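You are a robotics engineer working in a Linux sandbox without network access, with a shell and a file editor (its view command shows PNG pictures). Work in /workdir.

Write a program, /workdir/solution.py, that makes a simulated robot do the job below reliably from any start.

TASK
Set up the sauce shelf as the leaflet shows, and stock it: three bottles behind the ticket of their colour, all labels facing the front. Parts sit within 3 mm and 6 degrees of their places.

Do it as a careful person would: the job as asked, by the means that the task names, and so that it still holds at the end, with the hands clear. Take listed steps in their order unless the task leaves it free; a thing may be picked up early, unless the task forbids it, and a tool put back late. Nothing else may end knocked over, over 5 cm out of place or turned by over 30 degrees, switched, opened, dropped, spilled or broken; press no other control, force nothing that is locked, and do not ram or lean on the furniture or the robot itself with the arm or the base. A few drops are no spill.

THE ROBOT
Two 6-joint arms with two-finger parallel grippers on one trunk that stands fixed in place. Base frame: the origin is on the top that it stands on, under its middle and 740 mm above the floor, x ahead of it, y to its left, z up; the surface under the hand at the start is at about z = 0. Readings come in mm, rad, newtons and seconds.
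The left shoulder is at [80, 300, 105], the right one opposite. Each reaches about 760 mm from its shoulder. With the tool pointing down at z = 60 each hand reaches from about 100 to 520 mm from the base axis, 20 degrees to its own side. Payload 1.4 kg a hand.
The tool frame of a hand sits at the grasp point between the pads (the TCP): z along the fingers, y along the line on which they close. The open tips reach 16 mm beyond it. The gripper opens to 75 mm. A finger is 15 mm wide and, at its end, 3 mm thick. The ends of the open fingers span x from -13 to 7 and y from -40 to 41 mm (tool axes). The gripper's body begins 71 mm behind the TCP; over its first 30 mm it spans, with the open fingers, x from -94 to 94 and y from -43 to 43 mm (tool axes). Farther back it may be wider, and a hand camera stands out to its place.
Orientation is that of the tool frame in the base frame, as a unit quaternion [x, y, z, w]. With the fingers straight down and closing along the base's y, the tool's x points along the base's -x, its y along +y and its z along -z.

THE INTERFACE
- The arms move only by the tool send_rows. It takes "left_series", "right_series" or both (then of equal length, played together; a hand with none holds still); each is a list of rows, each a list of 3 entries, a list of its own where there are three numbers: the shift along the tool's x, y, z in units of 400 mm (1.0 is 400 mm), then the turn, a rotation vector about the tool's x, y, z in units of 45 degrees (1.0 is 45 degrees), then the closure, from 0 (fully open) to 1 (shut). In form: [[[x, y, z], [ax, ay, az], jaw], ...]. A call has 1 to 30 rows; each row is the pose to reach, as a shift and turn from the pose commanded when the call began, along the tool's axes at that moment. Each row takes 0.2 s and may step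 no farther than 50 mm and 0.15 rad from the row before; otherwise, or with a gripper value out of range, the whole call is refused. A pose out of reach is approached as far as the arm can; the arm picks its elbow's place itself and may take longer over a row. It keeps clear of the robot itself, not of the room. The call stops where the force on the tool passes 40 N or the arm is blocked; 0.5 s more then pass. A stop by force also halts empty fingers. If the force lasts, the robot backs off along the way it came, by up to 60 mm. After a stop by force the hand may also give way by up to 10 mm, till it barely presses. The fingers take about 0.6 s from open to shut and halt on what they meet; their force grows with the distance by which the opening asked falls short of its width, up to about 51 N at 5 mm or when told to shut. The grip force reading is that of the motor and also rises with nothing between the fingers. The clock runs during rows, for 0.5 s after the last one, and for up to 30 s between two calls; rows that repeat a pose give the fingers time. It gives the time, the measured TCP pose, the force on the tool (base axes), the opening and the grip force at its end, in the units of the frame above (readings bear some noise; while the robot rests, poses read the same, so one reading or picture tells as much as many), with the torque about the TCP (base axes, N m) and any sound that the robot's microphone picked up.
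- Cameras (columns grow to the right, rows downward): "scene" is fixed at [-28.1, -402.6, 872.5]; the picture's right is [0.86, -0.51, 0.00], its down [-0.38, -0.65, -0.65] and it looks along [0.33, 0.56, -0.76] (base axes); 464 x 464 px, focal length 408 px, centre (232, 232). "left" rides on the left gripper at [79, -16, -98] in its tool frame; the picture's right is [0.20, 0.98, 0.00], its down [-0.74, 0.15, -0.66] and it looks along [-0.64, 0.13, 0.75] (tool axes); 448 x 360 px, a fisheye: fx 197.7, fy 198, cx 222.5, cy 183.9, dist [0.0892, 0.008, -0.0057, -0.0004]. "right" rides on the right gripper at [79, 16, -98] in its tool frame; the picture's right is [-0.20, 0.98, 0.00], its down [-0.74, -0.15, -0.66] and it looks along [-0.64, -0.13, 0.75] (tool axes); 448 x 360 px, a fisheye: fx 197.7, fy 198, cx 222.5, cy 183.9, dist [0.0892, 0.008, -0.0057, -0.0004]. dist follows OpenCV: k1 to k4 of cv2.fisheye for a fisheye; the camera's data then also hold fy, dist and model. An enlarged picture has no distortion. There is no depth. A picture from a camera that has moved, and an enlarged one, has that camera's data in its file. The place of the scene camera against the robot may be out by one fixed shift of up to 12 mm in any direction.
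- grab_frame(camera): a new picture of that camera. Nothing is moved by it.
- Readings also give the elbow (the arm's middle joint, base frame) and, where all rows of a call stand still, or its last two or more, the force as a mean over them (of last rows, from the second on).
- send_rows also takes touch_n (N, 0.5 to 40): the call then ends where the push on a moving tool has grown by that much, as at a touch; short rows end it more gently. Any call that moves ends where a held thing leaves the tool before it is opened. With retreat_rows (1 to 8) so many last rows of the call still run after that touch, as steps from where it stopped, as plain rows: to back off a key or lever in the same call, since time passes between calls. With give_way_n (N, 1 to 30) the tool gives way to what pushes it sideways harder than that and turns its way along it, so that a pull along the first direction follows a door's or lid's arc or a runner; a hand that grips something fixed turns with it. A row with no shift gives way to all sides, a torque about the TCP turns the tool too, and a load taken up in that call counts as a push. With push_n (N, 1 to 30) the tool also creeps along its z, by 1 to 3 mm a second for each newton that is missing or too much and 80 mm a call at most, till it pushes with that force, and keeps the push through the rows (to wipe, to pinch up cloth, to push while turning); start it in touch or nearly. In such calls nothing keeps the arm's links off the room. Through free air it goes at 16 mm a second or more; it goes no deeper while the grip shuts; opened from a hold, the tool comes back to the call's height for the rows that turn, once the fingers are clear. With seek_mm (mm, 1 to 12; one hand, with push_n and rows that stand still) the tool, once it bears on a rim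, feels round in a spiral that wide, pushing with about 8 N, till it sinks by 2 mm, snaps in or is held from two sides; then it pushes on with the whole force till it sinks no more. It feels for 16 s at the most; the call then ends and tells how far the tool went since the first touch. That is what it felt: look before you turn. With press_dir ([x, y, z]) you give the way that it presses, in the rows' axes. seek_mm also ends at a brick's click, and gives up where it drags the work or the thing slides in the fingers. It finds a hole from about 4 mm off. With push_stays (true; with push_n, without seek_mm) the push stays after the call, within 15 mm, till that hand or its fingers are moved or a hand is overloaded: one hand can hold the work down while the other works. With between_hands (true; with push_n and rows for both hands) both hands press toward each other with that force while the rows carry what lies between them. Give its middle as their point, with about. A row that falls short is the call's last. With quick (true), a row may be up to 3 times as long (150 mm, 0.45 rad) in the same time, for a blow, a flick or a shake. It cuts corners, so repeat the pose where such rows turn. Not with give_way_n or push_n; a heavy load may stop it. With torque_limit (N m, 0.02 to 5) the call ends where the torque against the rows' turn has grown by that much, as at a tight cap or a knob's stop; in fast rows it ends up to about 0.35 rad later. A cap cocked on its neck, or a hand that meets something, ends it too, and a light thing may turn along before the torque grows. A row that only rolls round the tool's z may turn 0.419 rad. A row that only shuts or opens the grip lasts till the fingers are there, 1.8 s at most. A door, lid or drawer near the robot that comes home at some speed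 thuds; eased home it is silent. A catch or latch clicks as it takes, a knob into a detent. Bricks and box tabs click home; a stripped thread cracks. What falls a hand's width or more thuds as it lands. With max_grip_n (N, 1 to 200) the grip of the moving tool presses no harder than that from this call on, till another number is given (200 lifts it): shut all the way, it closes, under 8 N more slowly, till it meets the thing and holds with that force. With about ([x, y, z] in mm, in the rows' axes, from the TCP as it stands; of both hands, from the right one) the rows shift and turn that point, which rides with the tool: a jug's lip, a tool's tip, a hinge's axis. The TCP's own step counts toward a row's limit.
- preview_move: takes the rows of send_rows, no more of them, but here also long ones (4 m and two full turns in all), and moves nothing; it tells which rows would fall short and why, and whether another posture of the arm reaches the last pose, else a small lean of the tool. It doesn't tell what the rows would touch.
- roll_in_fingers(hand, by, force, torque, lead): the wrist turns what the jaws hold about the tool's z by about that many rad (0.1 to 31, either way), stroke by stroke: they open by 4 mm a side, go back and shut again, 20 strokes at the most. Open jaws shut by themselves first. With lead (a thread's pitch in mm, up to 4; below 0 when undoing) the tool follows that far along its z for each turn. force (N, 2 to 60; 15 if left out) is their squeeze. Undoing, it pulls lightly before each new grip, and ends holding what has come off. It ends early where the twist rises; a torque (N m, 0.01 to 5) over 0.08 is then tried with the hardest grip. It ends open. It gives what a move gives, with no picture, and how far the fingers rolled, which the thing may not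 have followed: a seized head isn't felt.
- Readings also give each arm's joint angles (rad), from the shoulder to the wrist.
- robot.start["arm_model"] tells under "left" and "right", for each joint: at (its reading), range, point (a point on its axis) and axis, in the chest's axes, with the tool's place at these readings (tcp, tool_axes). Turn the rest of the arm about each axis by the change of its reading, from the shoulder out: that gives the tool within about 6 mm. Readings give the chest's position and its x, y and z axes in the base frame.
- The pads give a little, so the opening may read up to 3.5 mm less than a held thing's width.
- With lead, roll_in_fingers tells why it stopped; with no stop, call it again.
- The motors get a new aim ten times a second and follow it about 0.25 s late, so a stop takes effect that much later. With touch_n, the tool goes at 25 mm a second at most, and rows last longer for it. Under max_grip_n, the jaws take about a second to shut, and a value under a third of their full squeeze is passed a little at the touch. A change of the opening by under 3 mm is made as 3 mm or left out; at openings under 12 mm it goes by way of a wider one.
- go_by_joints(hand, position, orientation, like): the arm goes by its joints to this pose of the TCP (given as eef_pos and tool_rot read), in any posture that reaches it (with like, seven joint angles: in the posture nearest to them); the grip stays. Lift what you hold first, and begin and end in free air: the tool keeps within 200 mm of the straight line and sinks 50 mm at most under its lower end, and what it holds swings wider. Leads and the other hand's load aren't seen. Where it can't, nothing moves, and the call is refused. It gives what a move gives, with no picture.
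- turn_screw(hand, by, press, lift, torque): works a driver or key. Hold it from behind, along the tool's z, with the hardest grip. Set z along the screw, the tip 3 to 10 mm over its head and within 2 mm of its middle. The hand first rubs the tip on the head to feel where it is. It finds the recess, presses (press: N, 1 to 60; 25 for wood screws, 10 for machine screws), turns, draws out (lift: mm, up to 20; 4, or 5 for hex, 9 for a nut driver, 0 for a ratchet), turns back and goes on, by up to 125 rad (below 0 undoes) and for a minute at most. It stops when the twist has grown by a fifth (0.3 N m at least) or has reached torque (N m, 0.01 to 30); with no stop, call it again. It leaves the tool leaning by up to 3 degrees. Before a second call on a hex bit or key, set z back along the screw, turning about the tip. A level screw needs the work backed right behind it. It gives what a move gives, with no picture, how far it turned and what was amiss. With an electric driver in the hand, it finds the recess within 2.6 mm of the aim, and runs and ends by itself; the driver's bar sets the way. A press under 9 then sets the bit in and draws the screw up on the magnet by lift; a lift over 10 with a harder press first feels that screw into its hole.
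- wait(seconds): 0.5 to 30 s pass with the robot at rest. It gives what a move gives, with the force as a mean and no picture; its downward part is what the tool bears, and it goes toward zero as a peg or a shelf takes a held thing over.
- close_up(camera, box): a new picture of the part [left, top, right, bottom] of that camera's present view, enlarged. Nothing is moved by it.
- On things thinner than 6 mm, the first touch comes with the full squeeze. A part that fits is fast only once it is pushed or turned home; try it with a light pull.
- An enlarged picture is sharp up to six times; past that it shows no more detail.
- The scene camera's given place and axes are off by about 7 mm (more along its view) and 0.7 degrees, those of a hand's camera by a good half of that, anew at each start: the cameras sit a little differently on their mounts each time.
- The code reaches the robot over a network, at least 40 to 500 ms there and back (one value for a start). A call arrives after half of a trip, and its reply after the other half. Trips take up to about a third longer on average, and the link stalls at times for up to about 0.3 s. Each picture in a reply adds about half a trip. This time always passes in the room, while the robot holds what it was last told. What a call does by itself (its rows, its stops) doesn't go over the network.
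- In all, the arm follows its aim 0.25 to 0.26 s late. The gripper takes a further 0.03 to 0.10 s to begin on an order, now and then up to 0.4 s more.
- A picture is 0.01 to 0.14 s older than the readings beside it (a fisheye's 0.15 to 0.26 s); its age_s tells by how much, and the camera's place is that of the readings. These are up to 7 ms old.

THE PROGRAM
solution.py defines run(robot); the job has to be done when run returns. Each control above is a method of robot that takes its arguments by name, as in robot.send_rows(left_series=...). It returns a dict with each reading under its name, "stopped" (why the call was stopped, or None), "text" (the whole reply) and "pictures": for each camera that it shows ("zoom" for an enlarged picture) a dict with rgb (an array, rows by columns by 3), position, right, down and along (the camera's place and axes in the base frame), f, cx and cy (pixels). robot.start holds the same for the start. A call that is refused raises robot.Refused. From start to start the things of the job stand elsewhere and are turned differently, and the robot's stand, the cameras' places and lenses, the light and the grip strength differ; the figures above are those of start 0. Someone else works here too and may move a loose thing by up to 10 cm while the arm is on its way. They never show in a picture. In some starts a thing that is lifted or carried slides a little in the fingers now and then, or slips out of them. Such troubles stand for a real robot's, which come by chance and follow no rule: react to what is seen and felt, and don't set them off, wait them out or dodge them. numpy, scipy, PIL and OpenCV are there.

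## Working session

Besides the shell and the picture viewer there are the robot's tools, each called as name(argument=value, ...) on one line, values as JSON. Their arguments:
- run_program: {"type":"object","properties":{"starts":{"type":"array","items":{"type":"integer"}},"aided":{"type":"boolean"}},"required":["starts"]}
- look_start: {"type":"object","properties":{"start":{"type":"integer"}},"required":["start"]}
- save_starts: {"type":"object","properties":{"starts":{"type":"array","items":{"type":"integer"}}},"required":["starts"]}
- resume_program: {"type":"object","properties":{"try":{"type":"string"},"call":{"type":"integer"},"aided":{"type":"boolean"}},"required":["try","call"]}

Start 0 reads:
clock: 0.0
left_eef_pos: [397.9, 294.9, 116.3]
left_tool_rot: [-0.002, 1.0, -0.005, -0.004]
left_wrist_force: [-0.7, -0.3, 0.2]
left_ft_torque: [-0.07, -0.01, -0.02]
left_finger_gap: 75.0
left_grasp_force: 0.1
left_joint angles: [0.009, 0.438, 0.0, 1.325, 1.386, 1.562, 0.012]
left_elbow: [192.0, 299.0, 344.0]
right_eef_pos: [398.2, -295.3, 121.4]
right_tool_rot: [0.006, 1.0, 0.004, -0.012]
right_wrist_force: [0.2, 0.5, 0.0]
right_ft_torque: [-0.02, -0.03, 0.0]
right_finger_gap: 75.0
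right_grasp_force: 0.0
right_joint angles: [0.007, 0.456, 0.0, 1.281, 1.428, 1.562, 0.019]
right_elbow: [195.9, -298.9, 341.9]
chest position: [0.2, -0.1, 104.9]
chest axes: [[1.0, 0.0, 0.0], [0.0, 1.0, 0.0], [0.0, 0.0, 1.0]]
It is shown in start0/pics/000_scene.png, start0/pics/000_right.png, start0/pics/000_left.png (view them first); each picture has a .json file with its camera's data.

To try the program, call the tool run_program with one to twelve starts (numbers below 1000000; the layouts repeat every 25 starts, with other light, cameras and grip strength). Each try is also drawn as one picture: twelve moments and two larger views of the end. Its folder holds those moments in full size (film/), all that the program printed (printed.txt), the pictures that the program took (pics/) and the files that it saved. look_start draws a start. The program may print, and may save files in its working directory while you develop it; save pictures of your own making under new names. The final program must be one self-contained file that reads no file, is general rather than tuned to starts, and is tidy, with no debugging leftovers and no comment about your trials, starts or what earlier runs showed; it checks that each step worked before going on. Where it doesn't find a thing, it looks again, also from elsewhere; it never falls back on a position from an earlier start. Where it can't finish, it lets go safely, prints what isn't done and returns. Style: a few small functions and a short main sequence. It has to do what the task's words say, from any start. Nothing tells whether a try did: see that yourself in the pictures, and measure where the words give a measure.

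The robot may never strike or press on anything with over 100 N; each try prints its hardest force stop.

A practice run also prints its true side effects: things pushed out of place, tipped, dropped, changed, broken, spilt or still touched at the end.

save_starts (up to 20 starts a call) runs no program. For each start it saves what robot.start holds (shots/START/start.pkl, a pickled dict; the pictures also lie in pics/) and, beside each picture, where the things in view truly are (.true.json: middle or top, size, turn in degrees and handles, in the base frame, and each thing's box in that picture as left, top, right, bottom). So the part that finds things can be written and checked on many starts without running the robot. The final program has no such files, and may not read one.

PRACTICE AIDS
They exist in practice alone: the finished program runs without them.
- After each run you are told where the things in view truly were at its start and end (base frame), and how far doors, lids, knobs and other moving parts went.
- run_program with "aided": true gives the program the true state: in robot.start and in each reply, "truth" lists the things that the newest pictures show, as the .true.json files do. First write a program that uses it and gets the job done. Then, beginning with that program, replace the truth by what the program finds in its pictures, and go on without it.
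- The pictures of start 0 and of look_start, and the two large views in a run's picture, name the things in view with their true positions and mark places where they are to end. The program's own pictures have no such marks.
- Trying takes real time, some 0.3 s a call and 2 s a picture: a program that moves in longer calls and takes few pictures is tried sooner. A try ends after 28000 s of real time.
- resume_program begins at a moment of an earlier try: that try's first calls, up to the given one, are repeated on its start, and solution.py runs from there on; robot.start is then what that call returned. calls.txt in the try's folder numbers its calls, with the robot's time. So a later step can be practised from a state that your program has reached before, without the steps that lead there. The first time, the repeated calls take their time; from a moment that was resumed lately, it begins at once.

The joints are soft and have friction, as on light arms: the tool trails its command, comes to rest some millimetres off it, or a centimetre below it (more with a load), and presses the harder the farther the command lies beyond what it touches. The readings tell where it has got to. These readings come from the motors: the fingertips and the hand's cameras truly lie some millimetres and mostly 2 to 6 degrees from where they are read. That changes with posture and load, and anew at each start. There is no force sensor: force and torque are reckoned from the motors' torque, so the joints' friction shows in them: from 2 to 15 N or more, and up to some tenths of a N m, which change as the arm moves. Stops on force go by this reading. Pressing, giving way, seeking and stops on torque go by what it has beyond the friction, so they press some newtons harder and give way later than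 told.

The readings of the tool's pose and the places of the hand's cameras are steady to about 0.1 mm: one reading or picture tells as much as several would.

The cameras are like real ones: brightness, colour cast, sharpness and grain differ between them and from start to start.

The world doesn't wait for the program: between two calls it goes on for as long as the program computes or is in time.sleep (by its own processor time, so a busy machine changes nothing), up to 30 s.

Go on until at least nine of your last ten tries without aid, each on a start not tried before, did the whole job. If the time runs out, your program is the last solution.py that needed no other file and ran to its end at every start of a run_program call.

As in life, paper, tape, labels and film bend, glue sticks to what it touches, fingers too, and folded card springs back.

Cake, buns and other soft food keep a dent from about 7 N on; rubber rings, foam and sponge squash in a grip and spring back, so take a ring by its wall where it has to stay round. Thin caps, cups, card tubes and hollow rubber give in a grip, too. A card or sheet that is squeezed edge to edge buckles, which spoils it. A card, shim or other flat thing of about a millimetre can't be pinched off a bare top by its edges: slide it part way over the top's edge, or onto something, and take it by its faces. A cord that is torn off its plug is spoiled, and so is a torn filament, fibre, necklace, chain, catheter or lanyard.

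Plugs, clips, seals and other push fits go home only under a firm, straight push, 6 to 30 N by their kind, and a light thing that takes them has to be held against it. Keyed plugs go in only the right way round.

```bash
cd /workdir; ls -laR . | head -60; cat start0/pics/*.json; nproc; free -g; python3 -c "import cv2, scipy, numpy; print(cv2.__version__, scipy.__version__, numpy.__version__)"; pip list 2>/dev/null
```

```text
.:
total 16
drwxr-xr-x  4 agent agent 4096 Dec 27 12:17 .
drwxr-xr-x 22 root  root  4096 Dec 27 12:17 ..
drwxr-xr-x  2 agent agent 4096 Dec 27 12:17 pics
drwxr-xr-x  3 agent agent 4096 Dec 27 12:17 start0

./pics:
total 8
drwxr-xr-x 2 agent agent 4096 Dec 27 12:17 .
drwxr-xr-x 4 agent agent 4096 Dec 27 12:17 ..

./start0:
total 12
drwxr-xr-x 3 agent agent 4096 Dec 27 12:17 .
drwxr-xr-x 4 agent agent 4096 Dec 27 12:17 ..
drwxr-xr-x 2 agent agent 4096 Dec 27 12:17 pics

./start0/pics:
total 816
drwxr-xr-x 2 agent agent   4096 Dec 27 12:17 .
drwxr-xr-x 3 agent agent   4096 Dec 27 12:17 ..
-rw-r--r-- 1 agent agent    271 Jan  1  1970 000_left.json
-rw-r--r-- 1 agent agent 251199 Jan  1  1970 000_left.png
-rw-r--r-- 1 agent agent    273 Jan  1  1970 000_right.json
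-rw-r--r-- 1 agent agent 231604 Jan  1  1970 000_right.png
-rw-r--r-- 1 agent agent    195 Jan  1  1970 000_scene.json
-rw-r--r-- 1 agent agent 324555 Jan  1  1970 000_scene.png
{"position": [320.1, 279.6, 214.9], "right": [-0.2055, 0.9787, -0.0073], "down": [0.7438, 0.1611, 0.6486], "along": [0.636, 0.1278, -0.7611], "f": 197.7, "cx": 222.5, "cy": 183.9, "fy": 198.0, "dist": [0.0892, 0.008, -0.0057, -0.0004], "model": "fisheye", "age_s": 0.185}{"position": [322.8, -278.4, 220.7], "right": [0.2153, 0.9766, 0.0036], "down": [0.7523, -0.1681, 0.6371], "along": [0.6227, -0.1344, -0.7708], "f": 197.7, "cx": 222.5, "cy": 183.9, "fy": 198.0, "dist": [0.0892, 0.008, -0.0057, -0.0004], "model": "fisheye", "age_s": 0.211}{"position": [-28.1, -402.6, 872.5], "right": [0.8626, -0.5058, 0.0], "down": [-0.3835, -0.6541, -0.652], "along": [0.3298, 0.5624, -0.7582], "f": 407.5, "cx": 232.0, "cy": 232.0, "age_s": 0.018}2
               total        used        free      shared  buff/cache   available
Mem:               3           0           3           0           0           3
Swap:              0           0           0
4.12.0 1.16.1 2.3.5
```

View /workdir/start0/pics/000_scene.png

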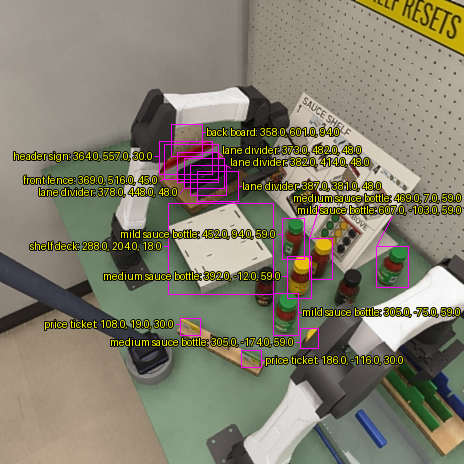

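View /workdir/start0/pics/000_right.png

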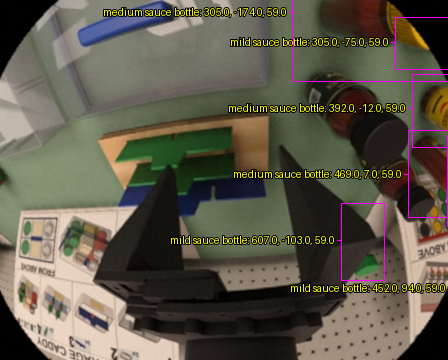

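View /workdir/start0/pics/000_left.png

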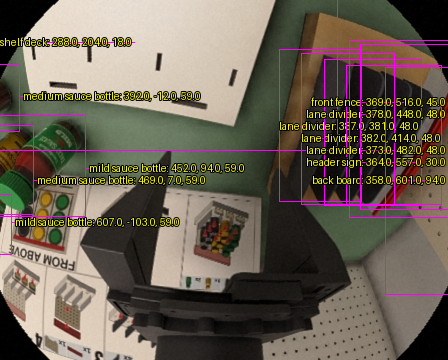

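save_starts(starts=[0,1,2,3,4,5,6,7,8,9,10,11,12,13,14,15,16,17,18,19])

```text
shots/0: start.pkl, pics/000_scene.true.json, pics/000_right.true.json, pics/000_left.true.json
shots/1: start.pkl, pics/000_scene.true.json, pics/000_right.true.json, pics/000_left.true.json
shots/2: start.pkl, pics/000_scene.true.json, pics/000_right.true.json, pics/000_left.true.json
shots/3: start.pkl, pics/000_scene.true.json, pics/000_right.true.json, pics/000_left.true.json
shots/4: start.pkl, pics/000_scene.true.json, pics/000_right.true.json, pics/000_left.true.json
shots/5: start.pkl, pics/000_scene.true.json, pics/000_right.true.json, pics/000_left.true.json
shots/6: start.pkl, pics/000_scene.true.json, pics/000_right.true.json, pics/000_left.true.json
shots/7: start.pkl, pics/000_scene.true.json, pics/000_right.true.json, pics/000_left.true.json
shots/8: start.pkl, pics/000_scene.true.json, pics/000_right.true.json, pics/000_left.true.json
shots/9: start.pkl, pics/000_scene.true.json, pics/000_right.true.json, pics/000_left.true.json
shots/10: start.pkl, pics/000_scene.true.json, pics/000_right.true.json, pics/000_left.true.json
shots/11: start.pkl, pics/000_scene.true.json, pics/000_right.true.json, pics/000_left.true.json
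shots/12: start.pkl, pics/000_scene.true.json, pics/000_right.true.json, pics/000_left.true.json
shots/13: start.pkl, pics/000_scene.true.json, pics/000_right.true.json, pics/000_left.true.json
shots/14: start.pkl, pics/000_scene.true.json, pics/000_right.true.json, pics/000_left.true.json
shots/15: start.pkl, pics/000_scene.true.json, pics/000_right.true.json, pics/000_left.true.json
shots/16: start.pkl, pics/000_scene.true.json, pics/000_right.true.json, pics/000_left.true.json
shots/17: start.pkl, pics/000_scene.true.json, pics/000_right.true.json, pics/000_left.true.json
shots/18: start.pkl, pics/000_scene.true.json, pics/000_right.true.json, pics/000_left.true.json
shots/19: start.pkl, pics/000_scene.true.json, pics/000_right.true.json, pics/000_left.true.json
```

look_start(start=1)

```text
clock: 0.0
left_eef_pos: [396.5, 294.8, 115.3]
left_tool_rot: [0.0, 1.0, -0.006, -0.007]
left_wrist_force: [-0.3, -0.1, -0.9]
left_ft_torque: [-0.02, 0.0, 0.0]
left_finger_gap: 75.0
left_grasp_force: 0.0
left_joint angles: [0.009, 0.438, 0.0, 1.33, 1.388, 1.559, 0.009]
left_elbow: [192.1, 298.8, 344.0]
right_eef_pos: [399.4, -294.4, 120.9]
right_tool_rot: [0.006, 1.0, 0.005, -0.009]
right_wrist_force: [0.6, 0.2, -0.8]
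right_ft_torque: [0.0, -0.05, -0.02]
right_finger_gap: 75.0
right_grasp_force: 0.0
right_joint angles: [0.009, 0.456, 0.0, 1.285, 1.419, 1.56, 0.021]
right_elbow: [195.9, -298.9, 342.2]
chest position: [0.0, -0.1, 105.1]
chest axes: [[1.0, 0.0, 0.0], [0.0, 1.0, 0.0], [0.0, 0.0, 1.0]]
pictures: runs/002_start1/pics/000_scene.png, runs/002_start1/pics/000_right.png, runs/002_start1/pics/000_left.png
```

View /workdir/runs/002_start1/pics/000_scene.png

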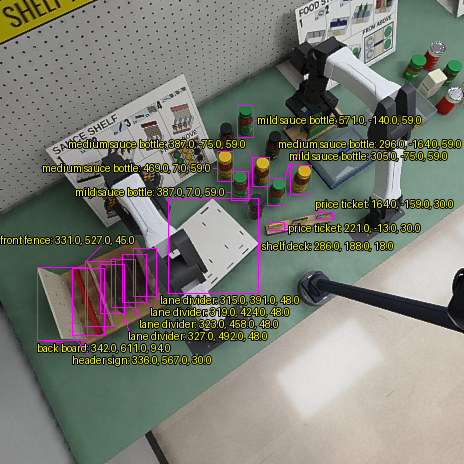

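```bash
cd /workdir; ls shots/0 shots/0/pics; cat shots/0/pics/000_scene.true.json; echo; cat shots/0/pics/000_right.true.json; echo; python3 -c "
import pickle
d=pickle.load(open('shots/0/start.pkl','rb'))
for k,v in d.items():
    if k!='pictures': print(k,repr(v))
print({k:{a:(b.shape if a=='rgb' else b) for a,b in v.items()} for k,v in d['pictures'].items()})
"
```

```text
shots/0:
pics
start.pkl

shots/0/pics:
000_left.json
000_left.png
000_left.true.json
000_right.json
000_right.png
000_right.true.json
000_scene.json
000_scene.png
000_scene.true.json
{"time_s": 0.0, "things": [{"name": "shelf deck", "centre": [288.0, 204.0, 18.0], "size": [220.0, 205.0, 36.0], "yaw": -94.0, "tilt": 0, "foot_top_z": [0.0, 36.0], "box": [168, 203, 273, 294]}, {"name": "lane divider", "centre": [387.0, 381.0, 48.0], "size": [152.0, 3.0, 58.0], "yaw": 7.0, "tilt": 0, "foot_top_z": [19.0, 77.0], "box": [197, 171, 238, 201]}, {"name": "lane divider", "centre": [382.0, 414.0, 48.0], "size": [152.0, 3.0, 58.0], "yaw": 7.0, "tilt": 0, "foot_top_z": [19.0, 77.0], "box": [190, 165, 226, 195]}, {"name": "lane divider", "centre": [378.0, 448.0, 48.0], "size": [152.0, 3.0, 58.0], "yaw": 7.0, "tilt": 0, "foot_top_z": [19.0, 77.0], "box": [184, 158, 224, 188]}, {"name": "lane divider", "centre": [373.0, 482.0, 48.0], "size": [152.0, 3.0, 58.0], "yaw": 7.0, "tilt": 0, "foot_top_z": [19.0, 77.0], "box": [177, 152, 218, 182]}, {"name": "front fence", "centre": [369.0, 516.0, 45.0], "size": [200.0, 4.0, 52.0], "yaw": 7.0, "tilt": 0, "foot_top_z": [19.0, 71.0], "box": [164, 144, 218, 179]}, {"name": "back board", "centre": [358.0, 601.0, 94.0], "size": [194.0, 5.0, 174.0], "yaw": 7.0, "tilt": 0, "foot_top_z": [7.0, 181.0], "box": [171, 124, 202, 156]}, {"name": "header sign", "centre": [364.0, 557.0,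 30.0], "size": [204.0, 12.0, 50.0], "yaw": 7.0, "tilt": 0, "foot_top_z": [5.0, 55.0], "box": [159, 141, 212, 174]}, {"name": "price ticket", "centre": [186.0, -116.0, 30.0], "size": [48.0, 3.0, 46.0], "yaw": -60.0, "tilt": 0, "foot_top_z": [7.0, 53.0], "box": [241, 350, 261, 367]}, {"name": "mild sauce bottle", "centre": [305.0, -75.0, 59.0], "size": [50.0, 50.0, 118.0], "yaw": -55.0, "tilt": 0, "foot_top_z": [0.0, 118.0], "box": [273, 293, 298, 335]}, {"name": "mild sauce bottle", "centre": [452.0, 94.0, 59.0], "size": [50.0, 50.0, 118.0], "yaw": -144.0, "tilt": 0, "foot_top_z": [0.0, 118.0], "box": [282, 218, 304, 259]}, {"name": "mild sauce bottle", "centre": [607.0, -103.0, 59.0], "size": [50.0, 50.0, 118.0], "yaw": -105.0, "tilt": 0, "foot_top_z": [0.0, 118.0], "box": [376, 246, 408, 287]}, {"name": "price ticket", "centre": [108.0, 19.0, 30.0], "size": [48.0, 3.0, 46.0], "yaw": -60.0, "tilt": 0, "foot_top_z": [7.0, 53.0], "box": [180, 318, 200, 335]}, {"name": "medium sauce bottle", "centre": [305.0, -174.0, 59.0], "size": [50.0, 50.0, 118.0], "yaw": -146.0, "tilt": 0, "foot_top_z": [0.0, 118.0], "box": [300, 328, 318, 348]}, {"name": "medium sauce bottle", "centre": [392.0, -12.0, 59.0], "size": [50.0, 50.0, 118.0], "yaw": -13.0, "tilt": 0, "foot_top_z": [0.0, 118.0], "box": [287, 256, 311, 298]}, {"name": "medium sauce bottle", "centre": [469.0, 7.0, 59.0], "size": [50.0, 50.0, 118.0], "yaw": -160.0, "tilt": 0, "foot_top_z": [0.0, 118.0], "box": [309, 238, 332, 279]}]}
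{"time_s": 0.0, "things": [{"name": "shelf deck", "centre": [288.0, 204.0, 18.0], "size": [220.0, 205.0, 36.0], "yaw": -94.0, "tilt": 0, "foot_top_z": [0.0, 36.0]}, {"name": "lane divider", "centre": [387.0, 381.0, 48.0], "size": [152.0, 3.0, 58.0], "yaw": 7.0, "tilt": 0, "foot_top_z": [19.0, 77.0]}, {"name": "lane divider", "centre": [382.0, 414.0, 48.0], "size": [152.0, 3.0, 58.0], "yaw": 7.0, "tilt": 0, "foot_top_z": [19.0, 77.0]}, {"name": "lane divider", "centre": [378.0, 448.0, 48.0], "size": [152.0, 3.0, 58.0], "yaw": 7.0, "tilt": 0, "foot_top_z": [19.0, 77.0]}, {"name": "lane divider", "centre": [373.0, 482.0, 48.0], "size": [152.0, 3.0, 58.0], "yaw": 7.0, "tilt": 0, "foot_top_z": [19.0, 77.0]}, {"name": "front fence", "centre": [369.0, 516.0, 45.0], "size": [200.0, 4.0, 52.0], "yaw": 7.0, "tilt": 0, "foot_top_z": [19.0, 71.0]}, {"name": "back board", "centre": [358.0, 601.0, 94.0], "size": [194.0, 5.0, 174.0], "yaw": 7.0, "tilt": 0, "foot_top_z": [7.0, 181.0]}, {"name": "header sign", "centre": [364.0, 557.0, 30.0], "size": [204.0, 12.0, 50.0], "yaw": 7.0, "tilt": 0, "foot_top_z": [5.0, 55.0]}, {"name": "price ticket", "centre": [186.0, -116.0, 30.0], "size": [48.0, 3.0, 46.0], "yaw": -60.0, "tilt": 0, "foot_top_z": [7.0, 53.0]}, {"name": "mild sauce bottle", "centre": [305.0, -75.0, 59.0], "size": [50.0, 50.0, 118.0], "yaw": -55.0, "tilt": 0, "foot_top_z": [0.0, 118.0], "box": [395, 17, 456, 69]}, {"name": "mild sauce bottle", "centre": [452.0, 94.0, 59.0], "size": [50.0, 50.0, 118.0], "yaw": -144.0, "tilt": 0, "foot_top_z": [0.0, 118.0], "box": [447, 135, 472, 171]}, {"name": "mild sauce bottle", "centre": [607.0, -103.0, 59.0], "size": [50.0, 50.0, 118.0], "yaw": -105.0, "tilt": 0, "foot_top_z": [0.0, 118.0], "box": [341, 203, 384, 280]}, {"name": "price ticket",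 "centre": [108.0, 19.0, 30.0], "size": [48.0, 3.0, 46.0], "yaw": -60.0, "tilt": 0, "foot_top_z": [7.0, 53.0]}, {"name": "medium sauce bottle", "centre": [305.0, -174.0, 59.0], "size": [50.0, 50.0, 118.0], "yaw": -146.0, "tilt": 0, "foot_top_z": [0.0, 118.0], "box": [293, -60, 459, 81]}, {"name": "medium sauce bottle", "centre": [392.0, -12.0, 59.0], "size": [50.0, 50.0, 118.0], "yaw": -13.0, "tilt": 0, "foot_top_z": [0.0, 118.0], "box": [412, 74, 471, 147]}, {"name": "medium sauce bottle", "centre": [469.0, 7.0, 59.0], "size": [50.0, 50.0, 118.0], "yaw": -160.0, "tilt": 0, "foot_top_z": [0.0, 118.0], "box": [408, 130, 472, 217]}]}
stopped None
text 'clock: 0.0\nleft_eef_pos: [397.9, 294.9, 116.3]\nleft_tool_rot: [-0.002, 1.0, -0.005, -0.004]\nleft_wrist_force: [-0.7, -0.3, 0.2]\nleft_ft_torque: [-0.07, -0.01, -0.02]\nleft_finger_gap: 75.0\nleft_grasp_force: 0.1\nleft_joint angles: [0.009, 0.438, 0.0, 1.325, 1.386, 1.562, 0.012]\nleft_elbow: [192.0, 299.0, 344.0]\nright_eef_pos: [398.2, -295.3, 121.4]\nright_tool_rot: [0.006, 1.0, 0.004, -0.012]\nright_wrist_force: [0.2, 0.5, 0.0]\nright_ft_torque: [-0.02, -0.03, 0.0]\nright_finger_gap: 75.0\nright_grasp_force: 0.0\nright_joint angles: [0.007, 0.456, 0.0, 1.281, 1.428, 1.562, 0.019]\nright_elbow: [195.9, -298.9, 341.9]\nchest position: [0.2, -0.1, 104.9]\nchest axes: [[1.0, 0.0, 0.0], [0.0, 1.0, 0.0], [0.0, 0.0, 1.0]]'
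clock 0.0
left_eef_pos [397.9, 294.9, 116.3]
left_tool_rot [-0.002, 1.0, -0.005, -0.004]
left_wrist_force [-0.7, -0.3, 0.2]
left_ft_torque [-0.07, -0.01, -0.02]
left_finger_gap 75.0
left_grasp_force 0.1
left_joint angles [0.009, 0.438, 0.0, 1.325, 1.386, 1.562, 0.012]
left_elbow [192.0, 299.0, 344.0]
right_eef_pos [398.2, -295.3, 121.4]
right_tool_rot [0.006, 1.0, 0.004, -0.012]
right_wrist_force [0.2, 0.5, 0.0]
right_ft_torque [-0.02, -0.03, 0.0]
right_finger_gap 75.0
right_grasp_force 0.0
right_joint angles [0.007, 0.456, 0.0, 1.281, 1.428, 1.562, 0.019]
right_elbow [195.9, -298.9, 341.9]
chest position [0.2, -0.1, 104.9]
chest axes [[1.0, 0.0, 0.0], [0.0, 1.0, 0.0], [0.0, 0.0, 1.0]]
arm_model {'left': {'at': [0.00855, 0.43755, 0.0, 1.32558, 1.38632, 1.56137, 0.01204], 'range': [[-2.58309, 3.01942], [-1.53589, 2.05949], [0.0, 0.0], [0.03491, 3.05433], [-1.53589, 1.53589], [0.03491, 3.10669], [-2.05949, 2.05949]], 'point': [[60.0, 300.0, -40.9], [80.0, 299.8, 0.0], [80.0, 299.8, 0.0], [191.8, 298.8, 239.2], [443.8, 296.7, 251.3], [482.7, 296.4, 177.0], [442.9, 296.4, 142.0]], 'axis': [[0.0, 0.0, -1.0], [0.0086, 1.0, 0.0], [0.0, 0.0, 0.0], [0.0086, 1.0, 0.0], [0.0086, 1.0, 0.0], [0.9999, -0.0086, -0.0078], [0.0079, 0.0094, 0.9999]], 'slides': [False, False, False, False, False, False, False], 'tcp': [397.9, 295.0, 11.3], 'tool_axes': [[-1.0, -0.0034, 0.0079], [-0.0035, 1.0, -0.0093], [-0.0079, -0.0094, -0.9999]]}, 'right': {'at': [0.00716, 0.45553, 0.0, 1.28194, 1.4275, 1.5619, 0.01885], 'range': [[-2.58309, 3.01942], [-1.53589, 2.05949], [0.0, 0.0], [0.03491, 3.05433], [-1.53589, 1.53589], [0.03491, 3.10669], [-2.05949, 2.05949]], 'point': [[60.0, -300.0, -40.9], [80.0, -299.8, 0.0], [80.0, -299.8, 0.0], [196.2, -299.0, 237.1], [447.7, -297.2, 255.6], [485.5, -296.9, 180.7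], [445.1, -296.9, 146.3]], 'axis': [[0.0, 0.0, 1.0], [-0.0072, 1.0, 0.0], [0.0, 0.0, 0.0], [-0.0072, 1.0, 0.0], [-0.0072, 1.0, 0.0], [-0.9997, -0.0072, 0.0234], [-0.0235, 0.0087, -0.9997]], 'slides': [False, False, False, False, False, False, False], 'tcp': [398.1, -295.3, 16.4], 'tool_axes': [[-0.9997, 0.0116, 0.0236], [0.0118, 0.9999, 0.0085], [-0.0235, 0.0087, -0.9997]]}}
{'scene': {'position': array([ -28.1, -402.6,  872.5]), 'right': array([ 0.8626, -0.5058,  0.    ]), 'down': array([-0.3835, -0.6541, -0.652 ]), 'along': array([ 0.3298,  0.5624, -0.7582]), 'f': 407.5, 'cx': 232.0, 'cy': 232.0, 'age_s': 0.018, 'rgb': (464, 464, 3)}, 'right': {'position': array([ 322.8, -278.4,  220.7]), 'right': array([0.2153, 0.9766, 0.0036]), 'down': array([ 0.7523, -0.1681,  0.6371]), 'along': array([ 0.6227, -0.1344, -0.7708]), 'f': 197.7, 'cx': 222.5, 'cy': 183.9, 'fy': 198.0, 'dist': array([ 0.0892,  0.008 , -0.0057, -0.0004]), 'model': 'fisheye', 'age_s': 0.211, 'rgb': (360, 448, 3)}, 'left': {'position': array([320.1, 279.6, 214.9]), 'right': array([-0.2055,  0.9787, -0.0073]), 'down': array([0.7438, 0.1611, 0.6486]), 'along': array([ 0.636 ,  0.1278, -0.7611]), 'f': 197.7, 'cx': 222.5, 'cy': 183.9, 'fy': 198.0, 'dist': array([ 0.0892,  0.008 , -0.0057, -0.0004]), 'model': 'fisheye', 'age_s': 0.185, 'rgb': (360, 448, 3)}}
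```

save_starts(starts=[20,21,22,23,24])

```text
shots/20: start.pkl, pics/000_scene.true.json, pics/000_right.true.json, pics/000_left.true.json
shots/21: start.pkl, pics/000_scene.true.json, pics/000_right.true.json, pics/000_left.true.json
shots/22: start.pkl, pics/000_scene.true.json, pics/000_right.true.json, pics/000_left.true.json
shots/23: start.pkl, pics/000_scene.true.json, pics/000_right.true.json, pics/000_left.true.json
shots/24: start.pkl, pics/000_scene.true.json, pics/000_right.true.json, pics/000_left.true.json
```

```bash
cd /workdir; mkdir -p tmp; cat > tmp/sheet.py <<'E'
import pickle, numpy as np, cv2, json
from PIL import Image
ims=[]
for s in range(25):
    d=pickle.load(open(f'shots/{s}/start.pkl','rb'))
    im=d['pictures']['scene']['rgb'].copy()
    cv2.putText(im,str(s),(5,25),0,0.9,(255,0,0),2)
    ims.append(im)
    p=d['pictures']['scene']
    print(s,p['position'],p['along'],p['f'],im.shape)
for k in range(3):
    sub=ims[k*9:k*9+9]
    while len(sub)<9: sub.append(np.zeros_like(ims[0]))
    Image.fromarray(np.vstack([np.hstack(sub[i*3:i*3+3]) for i in range(3)])).save(f'tmp/sheet{k}.png')
for s in range(25):
    t=json.load(open(f'shots/{s}/pics/000_scene.true.json'))['things']
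    print('--',s)
    for x in t: print('   ',x['name'],x['centre'],x['size'],x['yaw'],x['tilt'])
E
python3 tmp/sheet.py > tmp/all.txt; head -110 tmp/all.txt
```

```text
0 [ -28.1 -402.6  872.5] [ 0.3298  0.5624 -0.7582] 407.5 (464, 464, 3)
1 [   5.2  307.2 1067. ] [ 0.2571 -0.174  -0.9506] 355.3 (464, 464, 3)
2 [-213.1 -281.3  811.9] [ 0.4796  0.4747 -0.738 ] 426.6 (464, 464, 3)
3 [  62.9  208.3 1137.1] [ 0.1622  0.0241 -0.9865] 362.3 (464, 464, 3)
4 [-385.2 -769.1  803.7] [ 0.527   0.681  -0.5084] 589.8 (464, 464, 3)
5 [-248.7  264.  1381.1] [ 0.3663 -0.0562 -0.9288] 592.1 (464, 464, 3)
6 [ -25.6  382.  1029.8] [ 0.3009 -0.2644 -0.9163] 355.2 (464, 464, 3)
7 [-757.2 -756.5 1267.6] [ 0.5726  0.5456 -0.612 ] 637.4 (464, 464, 3)
8 [-316.6 -384.8  675.6] [ 0.627   0.5405 -0.561 ] 529.0 (464, 464, 3)
9 [-469.2 -632.3 1029.1] [ 0.5672  0.4637 -0.6806] 636.6 (464, 464, 3)
10 [ -20.  -276.7  939. ] [ 0.3336  0.3577 -0.8722] 449.4 (464, 464, 3)
11 [-375.3 -735.  1539.1] [ 0.3579  0.4559 -0.8149] 637.4 (464, 464, 3)
12 [ -56.8 -371.6  913.3] [ 0.3702  0.4869 -0.7911] 449.6 (464, 464, 3)
13 [-112.6 -318.4  898.1] [ 0.3785  0.4347 -0.8171] 434.3 (464, 464, 3)
14 [-177.9   65.2 1452.9] [ 0.2757  0.0813 -0.9578] 515.3 (464, 464, 3)
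15 [-95.3  26.  605.1] [ 0.397   0.16   -0.9038] 207.3 (464, 464, 3)
16 [-219.5 -721.9 1024.6] [ 0.3779  0.6147 -0.6923] 637.4 (464, 464, 3)
17 [ 131.3 -358.2  936.6] [ 0.1688  0.5208 -0.8368] 461.9 (464, 464, 3)
18 [ -33.8 -355.1  922.4] [ 0.3407  0.5028 -0.7945] 446.9 (464, 464, 3)
19 [ -97.5 -475.4  759. ] [ 0.3524  0.6355 -0.687 ] 527.1 (464, 464, 3)
20 [-176.  -275.   887.8] [ 0.4601  0.3287 -0.8247] 439.7 (464, 464, 3)
21 [-135.4 -278.3  919.2] [ 0.3949  0.3884 -0.8326] 439.9 (464, 464, 3)
22 [ -48.4  193.5 1122.4] [ 0.2777  0.0391 -0.9599] 369.3 (464, 464, 3)
23 [-148.   434.  1393.4] [ 0.2925 -0.2141 -0.932 ] 508.3 (464, 464, 3)
24 [-313.2 -465.6  654.5] [ 0.6242  0.5661 -0.5384] 443.0 (464, 464, 3)
-- 0
    shelf deck [288.0, 204.0, 18.0] [220.0, 205.0, 36.0] -94.0 0
    lane divider [387.0, 381.0, 48.0] [152.0, 3.0, 58.0] 7.0 0
    lane divider [382.0, 414.0, 48.0] [152.0, 3.0, 58.0] 7.0 0
    lane divider [378.0, 448.0, 48.0] [152.0, 3.0, 58.0] 7.0 0
    lane divider [373.0, 482.0, 48.0] [152.0, 3.0, 58.0] 7.0 0
    front fence [369.0, 516.0, 45.0] [200.0, 4.0, 52.0] 7.0 0
    back board [358.0, 601.0, 94.0] [194.0, 5.0, 174.0] 7.0 0
    header sign [364.0, 557.0, 30.0] [204.0, 12.0, 50.0] 7.0 0
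    price ticket [186.0, -116.0, 30.0] [48.0, 3.0, 46.0] -60.0 0
    mild sauce bottle [305.0, -75.0, 59.0] [50.0, 50.0, 118.0] -55.0 0
    mild sauce bottle [452.0, 94.0, 59.0] [50.0, 50.0, 118.0] -144.0 0
    mild sauce bottle [607.0, -103.0, 59.0] [50.0, 50.0, 118.0] -105.0 0
    price ticket [108.0, 19.0, 30.0] [48.0, 3.0, 46.0] -60.0 0
    medium sauce bottle [305.0, -174.0, 59.0] [50.0, 50.0, 118.0] -146.0 0
    medium sauce bottle [392.0, -12.0, 59.0] [50.0, 50.0, 118.0] -13.0 0
    medium sauce bottle [469.0, 7.0, 59.0] [50.0, 50.0, 118.0] -160.0 0
-- 1
    shelf deck [286.0, 188.0, 18.0] [220.0, 205.0, 36.0] -80.0 0
    lane divider [315.0, 391.0, 48.0] [152.0, 3.0, 58.0] -7.0 0
    lane divider [319.0, 424.0, 48.0] [152.0, 3.0, 58.0] -7.0 0
    lane divider [323.0, 458.0, 48.0] [152.0, 3.0, 58.0] -7.0 0
    lane divider [327.0, 492.0, 48.0] [152.0, 3.0, 58.0] -7.0 0
    front fence [331.0, 527.0, 45.0] [200.0, 4.0, 52.0] -7.0 0
    back board [342.0, 611.0, 94.0] [194.0, 5.0, 174.0] -7.0 0
    header sign [336.0, 567.0, 30.0] [204.0, 12.0, 50.0] -7.0 0
    price ticket [164.0, -159.0, 30.0] [48.0, 3.0, 46.0] -111.0 0
    mild sauce bottle [305.0, -75.0, 59.0] [50.0, 50.0, 118.0] -55.0 0
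    mild sauce bottle [387.0, 7.0, 59.0] [50.0, 50.0, 118.0] -140.0 0
    mild sauce bottle [571.0, -140.0, 59.0] [50.0, 50.0, 118.0] -47.0 0
    price ticket [221.0, -13.0, 30.0] [48.0, 3.0, 46.0] -111.0 0
    medium sauce bottle [296.0, -164.0, 59.0] [50.0, 50.0, 118.0] -116.0 0
    medium sauce bottle [387.0, -75.0, 59.0] [50.0, 50.0, 118.0] -30.0 0
    medium sauce bottle [469.0, 7.0, 59.0] [50.0, 50.0, 118.0] -160.0 0
-- 2
    shelf deck [375.0, 187.0, 18.0] [220.0, 205.0, 36.0] -88.0 0
    lane divider [307.0, 386.0, 48.0] [152.0, 3.0, 58.0] 21.0 0
    lane divider [294.0, 418.0, 48.0] [152.0, 3.0, 58.0] 21.0 0
    lane divider [282.0, 449.0, 48.0] [152.0, 3.0, 58.0] 21.0 0
    lane divider [269.0, 481.0, 48.0] [152.0, 3.0, 58.0] 21.0 0
    front fence [257.0, 513.0, 45.0] [200.0, 4.0, 52.0] 21.0 0
    back board [226.0, 593.0, 94.0] [194.0, 5.0, 174.0] 21.0 0
    header sign [242.0, 552.0, 30.0] [204.0, 12.0, 50.0] 21.0 0
    price ticket [232.0, -153.0, 30.0] [48.0, 3.0, 46.0] -90.0 0
    mild sauce bottle [305.0, -75.0, 59.0] [50.0, 50.0, 118.0] -55.0 0
    mild sauce bottle [387.0, 7.0, 59.0] [50.0, 50.0, 118.0] -140.0 0
    mild sauce bottle [590.0, -37.0, 59.0] [50.0, 50.0, 118.0] -76.0 0
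    price ticket [232.0, 3.0, 30.0] [48.0, 3.0, 46.0] -90.0 0
    medium sauce bottle [172.0, -95.0, 59.0] [50.0, 50.0, 118.0] -93.0 0
    medium sauce bottle [387.0, -75.0, 59.0] [50.0, 50.0, 118.0] -30.0 0
    medium sauce bottle [473.0, 10.0, 59.0] [50.0, 50.0, 118.0] -160.0 0
-- 3
    shelf deck [377.0, 269.0, 18.0] [220.0, 205.0, 36.0] -175.0 0
    lane divider [283.0, 475.0, 48.0] [152.0, 3.0, 58.0] 29.0 0
    lane divider [266.0, 505.0, 48.0] [152.0, 3.0, 58.0] 29.0 0
    lane divider [250.0, 535.0, 48.0] [152.0, 3.0, 58.0] 29.0 0
    lane divider [234.0, 565.0, 48.0] [152.0, 3.0, 58.0] 29.0 0
    front fence [217.0, 595.0, 45.0] [200.0, 4.0, 52.0] 29.0 0
    back board [176.0, 670.0, 94.0] [194.0, 5.0, 174.0] 29.0 0
    header sign [197.0, 631.0, 30.0] [204.0, 12.0, 50.0] 29.0 0
    price ticket [219.0, -92.0, 30.0] [48.0, 3.0, 46.0] -92.0 0
    mild sauce bottle [305.0, 25.0, 59.0] [50.0, 50.0, 118.0] -55.0 0
    mild sauce bottle [387.0, 107.0, 59.0] [50.0, 50.0, 118.0] -140.0 0
    mild sauce bottle [462.0, -76.0, 59.0] [50.0, 50.0, 118.0] -80.0 0
    price ticket [225.0, 64.0, 30.0] [48.0, 3.0, 46.0] -92.0 0
    medium sauce bottle [297.0, -57.0, 59.0] [50.0, 50.0, 118.0] -99.0 0
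    medium sauce bottle [387.0, 25.0, 59.0] [50.0, 50.0, 118.0] -30.0 0
    medium sauce bottle [469.0, 107.0, 59.0] [50.0, 50.0, 118.0] -160.0 0
-- 4
    shelf deck [355.0, 199.0, 18.0] [220.0, 205.0, 36.0] -80.0 0
    lane divider [349.0, 372.0, 48.0] [152.0, 3.0, 58.0] 6.0 0
    lane divider [345.0, 406.0, 48.0] [152.0, 3.0, 58.0] 6.0 0
    lane divider [341.0, 440.0, 48.0] [152.0, 3.0, 58.0] 6.0 0
    lane divider [338.0, 473.0, 48.0] [152.0, 3.0, 58.0] 6.0 0
    front fence [334.0, 508.0, 45.0] [200.0, 4.0, 52.0] 6.0 0
    back board [325.0, 593.0, 94.0] [194.0, 5.0, 174.0] 6.0 0
    header sign [329.0, 549.0, 30.0] [204.0, 12.0, 50.0] 6.0 0
    price ticket [122.0, -48.0, 30.0] [48.0, 3.0, 46.0] -96.0 0
    mild sauce bottle [305.0, -75.0, 59.0] [50.0, 50.0, 118.0] -55.0 0
    mild sauce bottle [387.0, 7.0, 59.0] [50.0, 50.0, 118.0] -140.0 0
    mild sauce bottle [566.0, -130.0, 59.0] [50.0, 50.0, 118.0] -59.0 0
    price ticket [138.0, 107.0, 30.0] [48.0, 3.0, 46.0] -96.0 0
    medium sauce bottle [306.0, -170.0, 59.0] [50.0, 50.0, 118.0] -120.0 0
    medium sauce bottle [387.0, -75.0, 59.0] [50.0, 50.0, 118.0] -30.0 0
    medium sauce bottle [473.0, 15.0, 59.0] [50.0, 50.0, 118.0] -174.0 0
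```

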